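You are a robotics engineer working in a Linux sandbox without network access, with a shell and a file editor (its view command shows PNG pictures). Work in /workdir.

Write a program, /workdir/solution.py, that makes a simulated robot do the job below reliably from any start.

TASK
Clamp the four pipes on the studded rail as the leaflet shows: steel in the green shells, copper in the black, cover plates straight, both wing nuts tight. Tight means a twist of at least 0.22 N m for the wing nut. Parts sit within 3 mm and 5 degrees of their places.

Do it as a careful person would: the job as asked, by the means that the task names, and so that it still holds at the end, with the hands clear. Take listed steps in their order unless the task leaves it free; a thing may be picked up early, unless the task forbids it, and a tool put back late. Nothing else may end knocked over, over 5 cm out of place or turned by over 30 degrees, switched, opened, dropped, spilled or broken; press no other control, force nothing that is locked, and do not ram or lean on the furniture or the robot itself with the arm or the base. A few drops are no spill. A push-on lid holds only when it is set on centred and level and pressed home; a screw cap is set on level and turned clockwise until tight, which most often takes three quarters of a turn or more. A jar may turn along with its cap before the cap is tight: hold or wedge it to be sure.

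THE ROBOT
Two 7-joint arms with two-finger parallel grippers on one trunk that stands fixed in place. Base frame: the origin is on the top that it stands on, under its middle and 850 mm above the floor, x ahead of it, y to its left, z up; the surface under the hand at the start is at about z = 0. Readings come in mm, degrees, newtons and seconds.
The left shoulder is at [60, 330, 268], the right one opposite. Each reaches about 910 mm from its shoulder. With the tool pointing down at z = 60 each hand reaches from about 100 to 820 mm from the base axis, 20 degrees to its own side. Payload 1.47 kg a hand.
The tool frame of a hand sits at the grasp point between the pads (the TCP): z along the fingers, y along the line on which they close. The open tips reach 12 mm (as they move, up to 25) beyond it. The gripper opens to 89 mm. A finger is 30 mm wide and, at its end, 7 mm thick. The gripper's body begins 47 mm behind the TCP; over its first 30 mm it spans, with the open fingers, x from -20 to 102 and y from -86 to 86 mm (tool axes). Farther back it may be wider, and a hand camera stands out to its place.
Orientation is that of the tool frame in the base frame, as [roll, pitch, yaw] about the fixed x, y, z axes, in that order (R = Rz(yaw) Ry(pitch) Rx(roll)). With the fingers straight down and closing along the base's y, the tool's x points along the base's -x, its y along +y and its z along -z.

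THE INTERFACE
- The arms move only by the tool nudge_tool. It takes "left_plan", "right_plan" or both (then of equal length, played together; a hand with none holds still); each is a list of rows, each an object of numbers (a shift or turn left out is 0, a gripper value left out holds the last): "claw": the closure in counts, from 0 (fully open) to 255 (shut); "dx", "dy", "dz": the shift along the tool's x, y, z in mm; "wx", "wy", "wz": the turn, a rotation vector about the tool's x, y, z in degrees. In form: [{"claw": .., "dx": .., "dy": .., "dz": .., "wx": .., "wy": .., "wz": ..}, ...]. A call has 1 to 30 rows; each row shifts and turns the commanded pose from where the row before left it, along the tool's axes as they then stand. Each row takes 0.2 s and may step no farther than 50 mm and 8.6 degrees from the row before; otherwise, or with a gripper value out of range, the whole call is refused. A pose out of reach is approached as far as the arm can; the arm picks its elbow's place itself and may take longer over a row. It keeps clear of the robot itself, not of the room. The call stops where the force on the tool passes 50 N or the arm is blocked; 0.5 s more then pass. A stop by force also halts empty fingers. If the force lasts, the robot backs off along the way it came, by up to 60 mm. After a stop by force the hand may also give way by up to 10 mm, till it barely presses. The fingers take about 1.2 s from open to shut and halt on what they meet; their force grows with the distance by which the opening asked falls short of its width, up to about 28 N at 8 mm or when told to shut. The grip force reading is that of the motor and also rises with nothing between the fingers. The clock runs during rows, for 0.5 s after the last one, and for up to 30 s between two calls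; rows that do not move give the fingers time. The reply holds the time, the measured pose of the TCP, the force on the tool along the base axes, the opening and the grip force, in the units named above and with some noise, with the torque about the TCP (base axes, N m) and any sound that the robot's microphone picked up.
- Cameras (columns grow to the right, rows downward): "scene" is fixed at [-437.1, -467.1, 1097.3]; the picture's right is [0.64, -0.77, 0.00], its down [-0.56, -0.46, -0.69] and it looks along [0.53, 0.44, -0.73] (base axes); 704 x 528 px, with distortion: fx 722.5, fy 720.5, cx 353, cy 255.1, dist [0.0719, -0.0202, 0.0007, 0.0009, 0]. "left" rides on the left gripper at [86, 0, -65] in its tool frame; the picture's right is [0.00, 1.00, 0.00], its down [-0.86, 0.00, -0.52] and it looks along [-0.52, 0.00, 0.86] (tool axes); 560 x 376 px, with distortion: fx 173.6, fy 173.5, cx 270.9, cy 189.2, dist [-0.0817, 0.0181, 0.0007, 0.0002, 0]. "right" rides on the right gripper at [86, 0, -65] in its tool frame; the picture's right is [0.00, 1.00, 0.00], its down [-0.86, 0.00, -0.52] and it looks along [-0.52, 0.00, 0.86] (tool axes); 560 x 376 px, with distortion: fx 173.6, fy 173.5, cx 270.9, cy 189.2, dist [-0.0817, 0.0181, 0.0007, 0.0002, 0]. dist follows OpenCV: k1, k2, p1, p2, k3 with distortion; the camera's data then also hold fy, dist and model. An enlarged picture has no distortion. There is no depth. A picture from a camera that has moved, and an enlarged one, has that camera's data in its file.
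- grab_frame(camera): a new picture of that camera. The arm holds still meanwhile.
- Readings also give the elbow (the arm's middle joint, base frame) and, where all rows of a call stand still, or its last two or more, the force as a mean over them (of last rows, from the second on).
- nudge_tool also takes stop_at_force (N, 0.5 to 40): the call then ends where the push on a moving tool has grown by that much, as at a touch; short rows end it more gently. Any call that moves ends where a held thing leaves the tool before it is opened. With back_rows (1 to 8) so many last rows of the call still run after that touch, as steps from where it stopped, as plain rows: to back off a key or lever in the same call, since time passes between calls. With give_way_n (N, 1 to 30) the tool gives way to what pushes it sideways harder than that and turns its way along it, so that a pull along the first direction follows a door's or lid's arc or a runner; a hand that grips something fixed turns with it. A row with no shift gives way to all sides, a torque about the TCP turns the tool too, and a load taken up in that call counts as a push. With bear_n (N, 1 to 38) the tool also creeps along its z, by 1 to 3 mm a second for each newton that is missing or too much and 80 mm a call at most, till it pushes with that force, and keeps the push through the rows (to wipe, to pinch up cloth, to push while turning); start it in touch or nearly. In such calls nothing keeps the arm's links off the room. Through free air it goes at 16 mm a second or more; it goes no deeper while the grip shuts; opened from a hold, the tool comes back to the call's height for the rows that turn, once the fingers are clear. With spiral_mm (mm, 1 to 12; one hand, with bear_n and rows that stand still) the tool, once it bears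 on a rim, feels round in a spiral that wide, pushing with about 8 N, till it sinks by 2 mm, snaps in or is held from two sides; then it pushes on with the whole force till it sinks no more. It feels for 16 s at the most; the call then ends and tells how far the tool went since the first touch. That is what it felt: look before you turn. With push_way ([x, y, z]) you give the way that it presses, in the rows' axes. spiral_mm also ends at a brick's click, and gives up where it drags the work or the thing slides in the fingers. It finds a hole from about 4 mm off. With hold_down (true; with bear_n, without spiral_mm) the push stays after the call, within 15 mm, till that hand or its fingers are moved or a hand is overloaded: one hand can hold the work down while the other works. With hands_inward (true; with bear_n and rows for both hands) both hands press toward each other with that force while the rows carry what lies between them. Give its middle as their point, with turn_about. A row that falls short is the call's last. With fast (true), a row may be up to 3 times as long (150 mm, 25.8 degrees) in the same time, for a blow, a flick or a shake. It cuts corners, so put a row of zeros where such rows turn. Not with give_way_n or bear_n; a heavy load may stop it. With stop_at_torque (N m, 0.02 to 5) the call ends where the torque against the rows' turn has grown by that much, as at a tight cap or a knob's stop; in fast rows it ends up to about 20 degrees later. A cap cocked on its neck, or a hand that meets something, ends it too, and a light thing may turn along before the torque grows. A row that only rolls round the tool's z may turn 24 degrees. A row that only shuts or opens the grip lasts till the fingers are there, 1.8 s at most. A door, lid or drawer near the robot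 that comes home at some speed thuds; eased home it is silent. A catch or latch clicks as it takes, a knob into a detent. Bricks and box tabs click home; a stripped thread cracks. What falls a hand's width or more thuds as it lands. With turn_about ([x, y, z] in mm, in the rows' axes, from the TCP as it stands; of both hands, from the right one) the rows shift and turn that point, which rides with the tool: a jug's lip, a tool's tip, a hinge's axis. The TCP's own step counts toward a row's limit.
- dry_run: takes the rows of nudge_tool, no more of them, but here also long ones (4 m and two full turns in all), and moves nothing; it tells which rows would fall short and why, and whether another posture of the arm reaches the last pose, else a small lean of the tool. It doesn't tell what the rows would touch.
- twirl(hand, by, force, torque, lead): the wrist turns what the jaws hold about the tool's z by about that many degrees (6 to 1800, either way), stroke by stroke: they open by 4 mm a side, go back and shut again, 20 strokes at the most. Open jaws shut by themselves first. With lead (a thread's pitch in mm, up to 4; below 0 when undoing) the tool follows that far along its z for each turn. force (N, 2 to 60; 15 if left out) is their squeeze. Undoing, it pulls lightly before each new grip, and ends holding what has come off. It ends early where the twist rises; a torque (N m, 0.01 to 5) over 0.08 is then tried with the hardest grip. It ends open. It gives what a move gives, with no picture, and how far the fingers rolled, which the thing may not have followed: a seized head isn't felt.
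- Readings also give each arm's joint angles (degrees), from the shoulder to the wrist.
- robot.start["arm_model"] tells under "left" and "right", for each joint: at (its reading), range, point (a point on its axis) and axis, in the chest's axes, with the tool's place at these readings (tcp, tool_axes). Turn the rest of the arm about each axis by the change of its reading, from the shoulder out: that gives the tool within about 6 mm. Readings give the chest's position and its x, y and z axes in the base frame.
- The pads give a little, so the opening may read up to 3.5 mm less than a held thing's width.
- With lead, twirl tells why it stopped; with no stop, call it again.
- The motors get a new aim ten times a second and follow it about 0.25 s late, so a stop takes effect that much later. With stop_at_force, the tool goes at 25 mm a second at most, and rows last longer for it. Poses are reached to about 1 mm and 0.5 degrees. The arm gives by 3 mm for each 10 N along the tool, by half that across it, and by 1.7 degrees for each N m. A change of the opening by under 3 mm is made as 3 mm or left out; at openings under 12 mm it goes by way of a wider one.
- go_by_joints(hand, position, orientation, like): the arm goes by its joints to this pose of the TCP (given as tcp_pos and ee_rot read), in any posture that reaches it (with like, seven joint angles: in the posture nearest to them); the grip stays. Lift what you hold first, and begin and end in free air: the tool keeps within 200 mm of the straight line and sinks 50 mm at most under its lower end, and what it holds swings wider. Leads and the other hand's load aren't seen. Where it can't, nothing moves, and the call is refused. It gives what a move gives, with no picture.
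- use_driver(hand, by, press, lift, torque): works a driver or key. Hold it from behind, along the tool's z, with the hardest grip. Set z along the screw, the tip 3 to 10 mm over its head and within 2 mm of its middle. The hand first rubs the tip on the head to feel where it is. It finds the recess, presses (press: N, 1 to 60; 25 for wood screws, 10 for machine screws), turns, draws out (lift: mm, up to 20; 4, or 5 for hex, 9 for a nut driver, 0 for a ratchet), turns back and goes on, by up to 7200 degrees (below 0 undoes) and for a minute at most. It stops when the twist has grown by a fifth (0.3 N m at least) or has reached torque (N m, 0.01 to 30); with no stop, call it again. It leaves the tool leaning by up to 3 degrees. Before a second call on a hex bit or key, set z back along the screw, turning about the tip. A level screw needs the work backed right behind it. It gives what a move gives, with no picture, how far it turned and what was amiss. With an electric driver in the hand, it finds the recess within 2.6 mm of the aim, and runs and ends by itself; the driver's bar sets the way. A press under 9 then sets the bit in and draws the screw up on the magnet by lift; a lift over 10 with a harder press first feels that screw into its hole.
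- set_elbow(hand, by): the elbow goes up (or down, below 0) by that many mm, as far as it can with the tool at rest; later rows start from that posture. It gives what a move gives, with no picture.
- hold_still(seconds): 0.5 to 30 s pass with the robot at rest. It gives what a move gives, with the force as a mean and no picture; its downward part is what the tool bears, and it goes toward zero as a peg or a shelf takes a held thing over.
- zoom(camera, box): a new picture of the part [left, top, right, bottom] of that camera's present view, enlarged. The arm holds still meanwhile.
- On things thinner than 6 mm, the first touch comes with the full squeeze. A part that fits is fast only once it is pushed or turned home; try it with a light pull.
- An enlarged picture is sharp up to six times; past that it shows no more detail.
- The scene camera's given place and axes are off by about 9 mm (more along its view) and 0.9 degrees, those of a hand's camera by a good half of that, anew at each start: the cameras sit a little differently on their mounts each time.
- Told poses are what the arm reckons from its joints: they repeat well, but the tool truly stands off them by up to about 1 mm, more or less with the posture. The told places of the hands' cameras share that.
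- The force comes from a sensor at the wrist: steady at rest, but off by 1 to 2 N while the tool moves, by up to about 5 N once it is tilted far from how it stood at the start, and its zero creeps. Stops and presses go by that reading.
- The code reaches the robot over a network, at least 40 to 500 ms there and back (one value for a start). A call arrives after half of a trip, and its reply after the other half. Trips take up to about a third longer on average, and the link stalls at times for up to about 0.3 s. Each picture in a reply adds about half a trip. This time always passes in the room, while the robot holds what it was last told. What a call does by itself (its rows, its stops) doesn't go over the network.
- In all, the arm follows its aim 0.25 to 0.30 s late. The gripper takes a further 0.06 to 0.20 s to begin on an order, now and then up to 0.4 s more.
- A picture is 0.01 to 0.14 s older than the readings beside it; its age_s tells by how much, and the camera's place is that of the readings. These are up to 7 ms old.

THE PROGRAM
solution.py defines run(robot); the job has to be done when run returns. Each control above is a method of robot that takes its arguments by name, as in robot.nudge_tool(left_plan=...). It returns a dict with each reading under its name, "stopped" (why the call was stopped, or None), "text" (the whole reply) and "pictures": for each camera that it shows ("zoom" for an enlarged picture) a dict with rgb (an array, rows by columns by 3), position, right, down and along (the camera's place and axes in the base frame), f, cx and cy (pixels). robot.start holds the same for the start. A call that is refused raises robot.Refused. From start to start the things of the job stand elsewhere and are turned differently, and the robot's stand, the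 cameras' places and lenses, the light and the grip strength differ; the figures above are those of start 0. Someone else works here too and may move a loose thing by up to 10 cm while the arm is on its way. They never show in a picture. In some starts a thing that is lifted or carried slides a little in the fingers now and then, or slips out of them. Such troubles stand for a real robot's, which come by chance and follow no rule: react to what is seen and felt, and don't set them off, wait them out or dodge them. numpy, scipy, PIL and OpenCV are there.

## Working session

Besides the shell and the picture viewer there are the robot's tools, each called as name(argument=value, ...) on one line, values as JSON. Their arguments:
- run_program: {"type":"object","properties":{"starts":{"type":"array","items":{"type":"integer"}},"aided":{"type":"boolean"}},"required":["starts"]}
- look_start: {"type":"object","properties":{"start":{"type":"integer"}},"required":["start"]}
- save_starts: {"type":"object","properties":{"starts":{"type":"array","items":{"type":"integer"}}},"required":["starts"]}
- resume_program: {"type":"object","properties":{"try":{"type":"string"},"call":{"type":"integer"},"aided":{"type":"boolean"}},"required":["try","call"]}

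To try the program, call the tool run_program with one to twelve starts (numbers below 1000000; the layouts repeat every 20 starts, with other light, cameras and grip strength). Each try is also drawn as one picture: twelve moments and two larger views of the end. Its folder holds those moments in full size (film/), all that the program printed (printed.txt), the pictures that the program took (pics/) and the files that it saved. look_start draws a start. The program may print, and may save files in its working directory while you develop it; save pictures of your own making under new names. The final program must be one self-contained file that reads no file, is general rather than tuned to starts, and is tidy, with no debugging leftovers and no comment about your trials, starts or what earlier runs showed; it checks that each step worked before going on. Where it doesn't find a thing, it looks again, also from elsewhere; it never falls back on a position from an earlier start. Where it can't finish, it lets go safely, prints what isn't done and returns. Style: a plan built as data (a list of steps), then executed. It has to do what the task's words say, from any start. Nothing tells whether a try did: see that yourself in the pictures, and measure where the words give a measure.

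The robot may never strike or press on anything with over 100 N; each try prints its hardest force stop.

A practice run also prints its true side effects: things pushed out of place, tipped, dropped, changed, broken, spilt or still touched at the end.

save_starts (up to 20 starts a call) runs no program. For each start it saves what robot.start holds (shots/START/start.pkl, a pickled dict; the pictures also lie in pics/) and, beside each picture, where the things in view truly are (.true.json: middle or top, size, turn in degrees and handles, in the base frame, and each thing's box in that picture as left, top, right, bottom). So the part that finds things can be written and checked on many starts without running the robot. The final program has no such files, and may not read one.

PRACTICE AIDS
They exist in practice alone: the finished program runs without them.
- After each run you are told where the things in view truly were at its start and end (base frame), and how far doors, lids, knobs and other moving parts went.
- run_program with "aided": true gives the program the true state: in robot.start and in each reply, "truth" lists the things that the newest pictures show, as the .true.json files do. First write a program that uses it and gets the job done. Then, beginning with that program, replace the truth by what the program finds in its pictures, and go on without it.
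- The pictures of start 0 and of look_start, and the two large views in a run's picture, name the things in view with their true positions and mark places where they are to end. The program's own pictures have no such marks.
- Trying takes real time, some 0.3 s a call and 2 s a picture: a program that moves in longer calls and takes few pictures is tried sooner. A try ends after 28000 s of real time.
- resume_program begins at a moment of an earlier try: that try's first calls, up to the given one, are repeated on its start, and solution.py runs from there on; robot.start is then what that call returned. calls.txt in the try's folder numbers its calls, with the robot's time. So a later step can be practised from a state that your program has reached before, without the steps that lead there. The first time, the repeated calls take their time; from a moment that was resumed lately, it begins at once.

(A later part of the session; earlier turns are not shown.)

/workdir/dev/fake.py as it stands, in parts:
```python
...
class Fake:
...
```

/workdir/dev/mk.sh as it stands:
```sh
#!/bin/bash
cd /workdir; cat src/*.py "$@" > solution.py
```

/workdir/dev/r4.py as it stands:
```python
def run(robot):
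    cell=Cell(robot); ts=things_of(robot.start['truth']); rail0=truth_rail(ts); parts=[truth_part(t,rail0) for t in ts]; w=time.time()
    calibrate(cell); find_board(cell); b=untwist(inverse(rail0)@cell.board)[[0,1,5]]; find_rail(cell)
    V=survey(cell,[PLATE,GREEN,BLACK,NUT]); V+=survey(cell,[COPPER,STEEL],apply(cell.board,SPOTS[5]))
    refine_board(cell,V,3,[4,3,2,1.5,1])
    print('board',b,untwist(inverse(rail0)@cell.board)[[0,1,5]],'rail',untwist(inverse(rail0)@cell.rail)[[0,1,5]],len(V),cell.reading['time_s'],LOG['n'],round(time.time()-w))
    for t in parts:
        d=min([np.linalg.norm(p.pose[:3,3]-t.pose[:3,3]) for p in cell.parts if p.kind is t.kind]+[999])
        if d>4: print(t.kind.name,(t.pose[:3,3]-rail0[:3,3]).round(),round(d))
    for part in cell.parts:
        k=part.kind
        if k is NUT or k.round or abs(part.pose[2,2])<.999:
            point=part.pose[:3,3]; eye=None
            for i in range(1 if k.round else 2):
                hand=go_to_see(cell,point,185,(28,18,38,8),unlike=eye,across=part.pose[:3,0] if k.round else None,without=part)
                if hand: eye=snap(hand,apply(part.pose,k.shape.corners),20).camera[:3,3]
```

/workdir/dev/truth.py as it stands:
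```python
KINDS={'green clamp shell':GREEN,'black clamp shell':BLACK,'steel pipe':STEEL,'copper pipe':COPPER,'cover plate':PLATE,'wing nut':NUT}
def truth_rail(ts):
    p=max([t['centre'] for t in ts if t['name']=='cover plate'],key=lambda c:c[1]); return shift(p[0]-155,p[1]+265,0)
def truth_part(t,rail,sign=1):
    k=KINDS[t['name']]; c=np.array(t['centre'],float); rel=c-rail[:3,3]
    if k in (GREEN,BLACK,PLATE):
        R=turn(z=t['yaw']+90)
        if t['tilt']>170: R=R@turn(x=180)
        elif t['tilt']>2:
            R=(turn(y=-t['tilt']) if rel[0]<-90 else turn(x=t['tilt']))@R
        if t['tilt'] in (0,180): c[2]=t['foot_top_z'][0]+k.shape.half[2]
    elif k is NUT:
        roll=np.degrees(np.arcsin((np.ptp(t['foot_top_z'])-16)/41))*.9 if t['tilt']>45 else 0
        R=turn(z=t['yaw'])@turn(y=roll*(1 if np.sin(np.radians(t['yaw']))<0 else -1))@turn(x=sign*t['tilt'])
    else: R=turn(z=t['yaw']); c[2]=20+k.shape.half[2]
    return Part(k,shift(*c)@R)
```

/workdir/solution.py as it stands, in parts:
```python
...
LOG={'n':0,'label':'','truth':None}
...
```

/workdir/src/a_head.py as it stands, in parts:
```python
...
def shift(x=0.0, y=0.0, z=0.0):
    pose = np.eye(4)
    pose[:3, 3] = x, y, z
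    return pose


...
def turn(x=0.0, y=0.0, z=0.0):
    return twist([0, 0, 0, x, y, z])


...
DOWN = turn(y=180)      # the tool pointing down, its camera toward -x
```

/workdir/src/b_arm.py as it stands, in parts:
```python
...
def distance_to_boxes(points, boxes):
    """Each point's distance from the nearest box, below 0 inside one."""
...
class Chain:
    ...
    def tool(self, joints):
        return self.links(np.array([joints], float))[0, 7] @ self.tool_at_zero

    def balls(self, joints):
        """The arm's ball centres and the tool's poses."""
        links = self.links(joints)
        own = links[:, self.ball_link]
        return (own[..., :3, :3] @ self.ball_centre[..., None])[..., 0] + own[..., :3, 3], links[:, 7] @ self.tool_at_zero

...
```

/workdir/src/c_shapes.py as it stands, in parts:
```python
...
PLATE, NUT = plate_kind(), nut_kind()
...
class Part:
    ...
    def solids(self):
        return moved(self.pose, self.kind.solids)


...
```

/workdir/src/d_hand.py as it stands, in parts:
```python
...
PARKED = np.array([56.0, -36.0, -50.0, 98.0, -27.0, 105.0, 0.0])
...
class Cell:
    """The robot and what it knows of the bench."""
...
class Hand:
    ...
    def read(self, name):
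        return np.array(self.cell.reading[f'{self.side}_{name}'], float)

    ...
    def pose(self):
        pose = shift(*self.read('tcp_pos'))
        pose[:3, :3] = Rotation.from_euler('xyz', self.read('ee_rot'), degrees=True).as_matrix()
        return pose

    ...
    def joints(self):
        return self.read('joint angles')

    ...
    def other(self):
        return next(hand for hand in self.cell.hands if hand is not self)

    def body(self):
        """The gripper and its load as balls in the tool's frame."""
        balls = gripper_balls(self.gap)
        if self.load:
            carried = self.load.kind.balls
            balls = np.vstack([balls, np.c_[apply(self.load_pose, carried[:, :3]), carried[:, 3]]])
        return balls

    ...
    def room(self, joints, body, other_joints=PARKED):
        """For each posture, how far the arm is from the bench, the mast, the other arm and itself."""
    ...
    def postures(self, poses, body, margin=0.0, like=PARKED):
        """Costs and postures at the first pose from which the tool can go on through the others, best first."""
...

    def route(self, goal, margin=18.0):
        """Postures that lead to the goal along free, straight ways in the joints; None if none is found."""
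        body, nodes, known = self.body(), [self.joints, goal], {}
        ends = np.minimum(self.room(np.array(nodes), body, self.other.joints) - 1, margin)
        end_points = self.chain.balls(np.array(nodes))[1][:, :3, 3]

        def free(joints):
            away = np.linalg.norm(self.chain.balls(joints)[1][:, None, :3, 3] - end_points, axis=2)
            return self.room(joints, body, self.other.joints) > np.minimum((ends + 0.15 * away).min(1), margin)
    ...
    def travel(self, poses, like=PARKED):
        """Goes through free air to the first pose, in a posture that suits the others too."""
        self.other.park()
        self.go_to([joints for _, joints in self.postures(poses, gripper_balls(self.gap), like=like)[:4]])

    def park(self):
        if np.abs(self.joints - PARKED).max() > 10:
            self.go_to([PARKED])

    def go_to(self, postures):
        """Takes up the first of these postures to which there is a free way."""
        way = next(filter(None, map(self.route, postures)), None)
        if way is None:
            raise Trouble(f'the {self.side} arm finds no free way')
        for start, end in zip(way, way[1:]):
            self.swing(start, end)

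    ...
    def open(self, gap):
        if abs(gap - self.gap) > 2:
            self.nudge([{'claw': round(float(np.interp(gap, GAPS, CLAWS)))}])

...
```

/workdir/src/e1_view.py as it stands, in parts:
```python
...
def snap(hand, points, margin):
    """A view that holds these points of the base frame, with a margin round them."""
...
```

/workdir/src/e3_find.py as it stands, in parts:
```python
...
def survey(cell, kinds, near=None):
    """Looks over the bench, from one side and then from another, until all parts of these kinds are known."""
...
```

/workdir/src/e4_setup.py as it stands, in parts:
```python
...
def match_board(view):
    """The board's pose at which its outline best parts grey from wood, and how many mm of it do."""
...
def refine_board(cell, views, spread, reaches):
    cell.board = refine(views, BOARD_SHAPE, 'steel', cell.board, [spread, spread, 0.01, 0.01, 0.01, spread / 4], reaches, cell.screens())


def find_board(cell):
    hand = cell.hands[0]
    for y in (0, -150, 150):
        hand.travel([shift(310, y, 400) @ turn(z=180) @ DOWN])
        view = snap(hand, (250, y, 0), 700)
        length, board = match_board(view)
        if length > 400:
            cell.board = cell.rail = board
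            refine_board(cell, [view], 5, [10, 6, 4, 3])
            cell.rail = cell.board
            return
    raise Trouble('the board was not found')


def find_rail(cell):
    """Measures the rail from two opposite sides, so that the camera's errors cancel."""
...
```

```bash
cd /workdir; cat > dev/tmp.py <<'E'
exec(open('/workdir/dev/load.py').read()); exec(open('/workdir/dev/fake.py').read()); LOG={}
for k in range(20):
    robot=Fake(k); cell=Cell(robot); h=cell.hands[0]
    T=shift(310,0,400)@turn(z=180)@DOWN
    out=[k,h.pose[:3,3],h.other.pose[:3,3],h.room(h.joints[None],h.body(),h.other.joints),h.other.room(h.other.joints[None],h.body(),h.joints),h.other.room(PARKED[None],h.body(),h.joints),len(h.postures([T],h.body()))]
    try: h.travel([T])
    except Trouble as e: out.append(e)
    print(*out)
print(h.chain.tool(PARKED),h.other.chain.tool(PARKED))
E
python3 dev/tmp.py; cat dev/lay.py; python3 dev/lay.py | head -50
```

```text
0 [ 365.5 -141.2  339. ] [353.7 168.2 390.4] [58.67] [83.3] [88.11] 43
1 [ 321.2 -224.9  388.1] [384.3  76.  408.3] [111.04] [73.04] [88.2] 42
2 [ 366.2 -137.8  330. ] [338.2 197.6 388.5] [58.03] [95.64] [88.02] 43
3 [ 335.5 -319.   367.4] [391.1  23.  310.2] [91.34] [28.54] [88.18] 43
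4 [ 373.5 -416.5  404.2] [319.2  27.9 413.1] [9.34] [109.28] [87.95] 40 the right arm finds no free way
5 [ 386.2 -253.7  343.8] [317.3  39.  368.5] [37.52] [108.97] [88.14] 42
6 [ 433.8 -329.1  357. ] [370.2 128.2 393.1] [9.41] [70.34] [88.03] 43
7 [ 345.  -377.1  340. ] [462.7 -12.  334.1] [11.12] [-13.01] [88.01] 41 the right arm finds no free way
8 [ 418.  -198.6  319.7] [357.4 159.1 371.5] [6.29] [71.02] [88.21] 43
9 [ 360.6 -401.1  349.2] [461.6  22.4 336.7] [11.21] [-10.76] [88.23] 41 the right arm finds no free way
10 [ 316.5 -231.   397.1] [385.1  70.4 328.7] [119.08] [38.77] [88.11] 42
11 [ 453.4 -443.4  334.1] [462.4  20.7 394.8] [-12.76] [47.66] [88.13] 41
12 [ 402.2 -492.9  369.2] [320.  -23.6 413.3] [8.47] [109.77] [88.32] 40 the right arm finds no free way
13 [ 381.2 -491.   401.3] [461.5  25.1 386.5] [8.9] [39.76] [88.42] 40 the right arm finds no free way
14 [ 370.1 -127.4  317. ] [347.  181.7 398.6] [50.65] [93.1] [88.34] 42
15 [ 343.7 -309.6  379. ] [319.1 -24.1 413.7] [86.65] [102.34] [88.09] 43
16 [ 311.  -237.8  394.2] [377.  105.9 374.6] [123.04] [55.39] [88.31] 42
17 [ 332.5 -322.   390.4] [318.8  31.8 408.6] [101.81] [109.18] [87.94] 42
18 [ 408.  -377.   308.8] [462.6  -8.7 372.8] [9.59] [25.85] [88.2] 41 the right arm finds no free way
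19 [ 326.6 -216.3  386.7] [385.7  73.3 376.7] [105.48] [49.29] [88.12] 43
[[   1.      0.08    0.    402.69]
 [   0.08   -1.      0.01 -476.58]
 [   0.     -0.01   -1.    433.93]
 [   0.      0.      0.      1.  ]] [[  1.    -0.08   0.   402.91]
 [ -0.08  -1.    -0.01 476.7 ]
 [  0.     0.01  -1.   434.06]
 [  0.     0.     0.     1.  ]]
import json,glob,numpy as np
def things(k):
    out=[]
    for f in sorted(glob.glob(f'/workdir/shots/{k}/pics/*.true.json')):
        for t in json.load(open(f))['things']:
            if not any(t['name']==u['name'] and t['centre']==u['centre'] for u in out): out.append(t)
    return out
def rail(ts):
    p=max([t['centre'] for t in ts if t['name']=='cover plate'],key=lambda c:c[1]); return np.array([p[0]-155,p[1]+265,0])
if __name__=='__main__':
  for k in range(20):
    ts=things(k); r=rail(ts)
    print(k,len(ts),r[:2],' '.join('%s(%d,%d,%d|%d,%d|%d..%d)'%(t['name'][0],*(np.array(t['centre'])-r),t['yaw'],t['tilt'],*t['foot_top_z']) for t in ts if t['name'][0] in 'gbw' and t['tilt']!=180))
0 16 [235. 250.] g(22,-168,21|23,0|12..30) g(-129,-205,9|-2,0|0..18) b(-117,-75,16|-87,15|0..32) b(56,-250,19|-90,0|12..27) w(268,-322,20|8,90|12..28) w(192,-435,10|98,87|-6..26)
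1 16 [235. 150.] g(-118,20,18|-42,14|0..36) g(-45,-250,21|-90,0|12..30) b(56,-180,19|-90,0|12..27) b(77,-245,19|-17,0|12..27) w(250,-286,20|23,90|12..28) w(133,-436,9|-138,80|-8..26)
2 16 [235. 250.] g(-126,-28,17|-91,11|0..34) g(9,-160,21|-63,0|12..30) b(-121,-186,15|-92,14|0..31) b(-92,-130,19|-93,0|12..27) w(230,-435,10|100,86|-6..26) w(253,-301,20|3,90|6..34)
3 16 [235. 150.] g(-114,26,19|-118,14|0..38) g(-114,-253,19|110,14|0..38) b(56,-180,19|-90,0|12..27) b(251,-268,19|-13,0|12..27) w(169,-438,9|146,83|-7..25) w(261,-415,20|60,90|12..28)
4 16 [235. 150.] g(-129,-143,9|-1,0|0..18) g(-31,-208,21|-153,0|12..30) b(57,-158,19|-168,0|12..27) b(56,-250,19|-90,0|12..27) w(259,-421,20|-20,90|12..28) w(153,-380,20|17,90|12..28)
5 16 [285. 100.] g(-110,71,20|-112,15|0..40) g(-45,-250,21|-90,0|12..30) b(-85,-83,19|-13,0|12..27) b(27,-163,19|-159,0|12..27) w(186,-389,20|-175,90|12..28) w(245,-239,20|-33,90|12..28)
6 16 [285. 200.] g(-115,37,19|108,13|0..38) g(-27,-198,21|173,0|12..30) b(56,-180,19|-90,0|12..27) b(138,-433,17|-55,19|0..34) w(256,-416,20|-61,90|6..34) w(267,-356,20|152,90|6..34)
7 16 [285.  50.] g(-116,-154,18|-47,14|0..37) g(-45,-250,21|-90,0|12..30) b(261,-295,19|19,0|12..27) b(-114,-10,17|-77,16|0..34) w(33,-264,20|49,90|12..28) w(219,-226,20|178,90|12..28)
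8 16 [235. 250.] g(-122,-407,9|-179,0|0..18) g(-45,-250,21|-90,0|12..30) b(25,-175,19|77,0|12..27) b(-89,-164,19|-103,0|12..27) w(240,-396,20|-61,90|12..28) w(50,-256,20|-115,90|12..28)
9 16 [285. 100.] g(-118,-98,15|0,29|0..30) g(-84,-225,21|-70,0|12..30) b(34,-163,19|-36,0|12..27) b(237,-239,19|58,0|12..27) w(33,-245,20|18,90|6..34) w(280,-332,20|88,90|6..34)
10 16 [285. 150.] g(-57,-216,21|-14,0|12..30) g(-102,-110,21|30,0|12..30) b(-128,32,7|-177,0|0..15) b(121,-406,19|180,0|12..27) w(-23,-439,8|47,90|-6..22) w(260,-354,20|143,90|12..28)
11 16 [235. 150.] g(-89,-173,21|143,0|12..30) g(-100,-73,21|8,0|12..30) b(56,-180,19|-90,0|12..27) b(148,-420,19|16,0|12..27) w(245,-284,20|-141,90|12..28) w(-120,-301,8|-56,90|0..16)
12 16 [285.  50.] g(-45,-180,21|-90,0|12..30) g(-128,-280,9|177,0|0..18) b(-49,-246,19|-87,0|12..27) b(220,-437,16|-176,15|0..32) w(262,-286,20|-99,90|12..28) w(269,-368,20|116,90|12..28)
13 16 [285. 100.] g(-7,-132,21|85,0|12..30) g(-45,-250,21|-90,0|12..30) b(56,-180,19|-90,0|12..27) b(265,-254,19|11,0|12..27) w(256,-394,20|-117,90|12..28) w(186,-445,7|44,119|-5..19)
14 16 [235. 250.] g(-33,-214,21|-31,0|12..30) g(-121,-164,9|180,0|0..18) b(56,-180,19|-90,0|12..27) b(-113,-31,17|148,19|0..34) w(247,-313,20|-14,90|6..34) w(48,-254,20|144,90|6..34)
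15 16 [285. 100.] g(245,-290,21|-155,0|12..30) g(-45,-250,21|-90,0|12..30) b(-111,-95,18|-111,17|0..36) b(21,-149,19|110,0|12..27) w(198,-436,10|-92,89|-6..25) w(241,-377,20|148,90|12..28)
16 16 [235. 150.] g(35,-163,21|-40,0|12..30) g(-45,-250,21|-90,0|12..30) b(80,-35,19|-1,0|12..27) b(242,-376,19|-37,0|12..27) w(63,-432,9|-166,79|-8..27) w(282,-241,20|-117,90|12..28)
17 16 [285. 150.] g(-58,-143,21|76,0|12..30) g(-122,-73,18|-88,12|0..35) b(264,-415,19|103,0|12..27) b(59,-198,19|-102,0|12..27) w(89,-434,9|-174,82|-7..26) w(50,-155,20|179,90|12..28)
18 16 [285. 100.] g(53,-160,21|-139,0|12..30) g(-45,-250,21|-90,0|12..30) b(-96,38,19|-26,0|12..27) b(240,-434,17|171,16|0..34) w(248,-248,20|18,90|12..28) w(125,-421,20|-127,90|12..28)
19 16 [235. 150.] g(-103,-142,21|-102,0|12..30) g(-88,-238,21|59,0|12..30) b(-86,46,19|-14,0|12..27) b(256,-236,19|108,0|12..27) w(38,-251,20|52,90|12..28) w(275,-307,20|82,90|12..28)
```

View /workdir/start0/pics/000_scene.png

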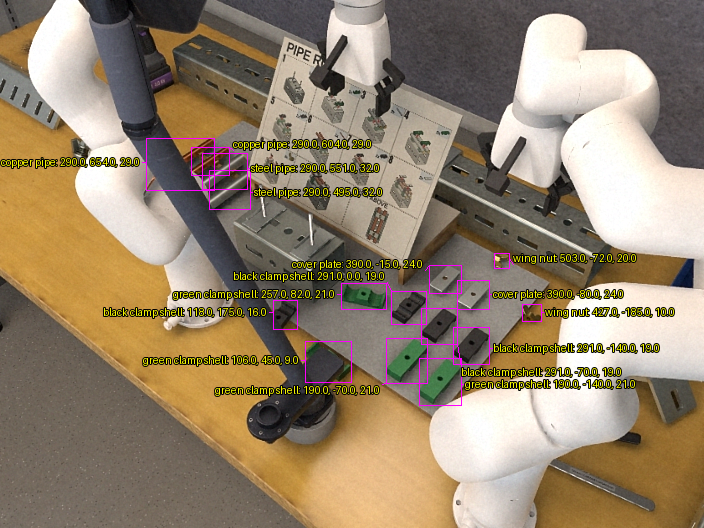

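```bash
cd /workdir; cat > dev/tmp.py <<'E'
exec(open('/workdir/dev/load.py').read()); exec(open('/workdir/dev/fake.py').read()); LOG={}
for k in (4,7,12):
    robot=Fake(k); cell=Cell(robot); h=cell.hands[0]
    T=shift(310,0,400)@turn(z=180)@DOWN
    h.other.park()
    print(k,h.joints,[ (round(c),p) for c,p in h.postures([T],h.body())[:3]])
    g=h.postures([T],h.body())[0][1]
    J=np.linspace(h.joints,g,12); print(h.room(J,h.body(),h.other.joints))
    c,r=h.balls(J,h.body()); d=distance_to_boxes(c,cell.solids())-r; d[:,:8]=99; print(d.min(1),d.argmin(1))
E
python3 dev/tmp.py
```

```text
4 [-58.5 -32.9  28.3 113.2  15.1  96.3 147.5] [(82, array([ -6.37, -18.09,  48.05,  99.89,  13.37,  92.36,  40.8 ])), (82, array([ -5.76, -17.89,  47.65,  99.9 ,  13.13,  92.3 ,  41.01])), (82, array([ -5.57, -17.83,  47.52,  99.91,  13.06,  92.28,  41.08]))]
[ 9.34 10.38 11.85 13.83 16.35 19.44 23.1  27.29 31.99 37.14 42.68 48.53]
[63.29 60.17 55.55 54.73 53.88 53.04 52.33 51.85 52.61 63.07 88.68 99.  ] [ 8 96 95 95 96 96 96 96 98 98 98  0]
7 [-51.5 -43.6  27.4 130.   18.4  90.3 149.1] [(83, array([ -2.31, -16.76,  45.3 ,  99.93,  11.84,  91.98,  42.16])), (83, array([ -5.76, -17.82,  47.67,  99.86,  13.09,  92.29,  41.03])), (83, array([  2.06, -15.62,  42.15, 100.  ,  10.41,  91.67,  43.44]))]
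[11.12 12.74 14.82 14.96 13.99 18.5  24.47 30.78 37.5  42.73 48.25 53.98]
[61.49 51.6  28.95 14.96 13.99 18.5  24.47 30.78 42.09 61.86 90.32 99.  ] [ 8 96 96 96 96 96 96 98 98 98 98  0]
12 [-67.8 -23.4  33.  112.4  12.5  87.6 142.4] [(84, array([-11.77, -20.09,  51.47,  99.75,  15.6 ,  92.96,  38.76])), (84, array([-11.78, -20.09,  51.47,  99.75,  15.61,  92.96,  38.76])), (84, array([ -6.38, -18.05,  48.07,  99.9 ,  13.33,  92.32,  40.81]))]
[ 8.47  8.94  9.74 10.97 12.72 15.07 18.06 21.7  25.99 30.87 36.29 42.16]
[31.19 25.11 28.17 31.11 33.96 36.73 39.44 42.13 44.87 51.94 81.35 98.03] [96 95 95 95 95 95 95 96 80 98 98  8]
```

```bash
cd /workdir; python3 - <<'E'
import re
p='src/d_hand.py'; s=open(p).read()
s=s.replace("def route(self, goal, margin=18.0):","def route(self, goal, margin):")
s=s.replace("""        way = next(filter(None, map(self.route, postures)), None)
""","""        way = next(filter(None, (self.route(joints, margin) for margin in (18.0, 6.0) for joints in postures)), None)
""")
open(p,'w').write(s)
p='src/e4_setup.py'; s=open(p).read()
s=s.replace("if length > 400:","if length > 600:")
s=s.replace("        length, board = match_board(view)\n","        length, board = match_board(view)\n")
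open(p,'w').write(s)
E
cat > dev/tmp.py <<'E'
exec(open('/workdir/dev/load.py').read()); exec(open('/workdir/dev/fake.py').read()); LOG={}
for k in range(20):
    robot=Fake(k); cell=Cell(robot); h=cell.hands[0]; t=time.time()
    h.travel([shift(310,0,400)@turn(z=180)@DOWN]); v=snap(h,(250,0,0),700)
    cell.board=cell.rail=truth_rail(robot.start['truth']); robot.verbose=False
    try: find_rail(cell)
    except Trouble as e: print(k,e,end=' ')
    print(round(time.time()-t,1),end=' ')
    t=time.time(); V=survey(cell,[PLATE,NUT]); print(len(V),round(time.time()-t,1),round(robot.r['time_s'])); refine_board(cell,V,3,[2])
E
python3 dev/tmp.py
```

```text
0 the rail was not found 1.6 16 4.4 73
1 the rail was not found 1.5 16 4.5 76
2 the rail was not found 1.3 16 4.2 73
3 the rail was not found 1.5 16 4.3 77
4 the rail was not found 2.5 16 4.3 74
5 the rail was not found 1.6 16 5.0 71
6 the rail was not found 1.7 16 4.3 71
7 the rail was not found 2.6 16 5.0 71
8 the rail was not found 1.9 16 4.5 75
9 the rail was not found 2.9 16 5.1 70
10 the rail was not found 1.7 16 4.2 70
11 the rail was not found 1.7 16 4.5 77
12 the rail was not found 3.0 16 5.1 71
13 the rail was not found 3.1 16 5.2 70
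14 the rail was not found 1.5 16 4.4 73
15 the rail was not found 1.4 16 5.0 71
16 the rail was not found 1.4 16 4.5 76
17 the rail was not found 1.6 16 4.2 69
18 the rail was not found 2.7 16 4.9 71
19 the rail was not found 1.4 16 4.3 76
```

```bash
cd /workdir; dev/mk.sh dev/hook.py dev/truth.py dev/r4.py; python3 -c "import ast;ast.parse(open('solution.py').read())"
```

```text
(no output)
```

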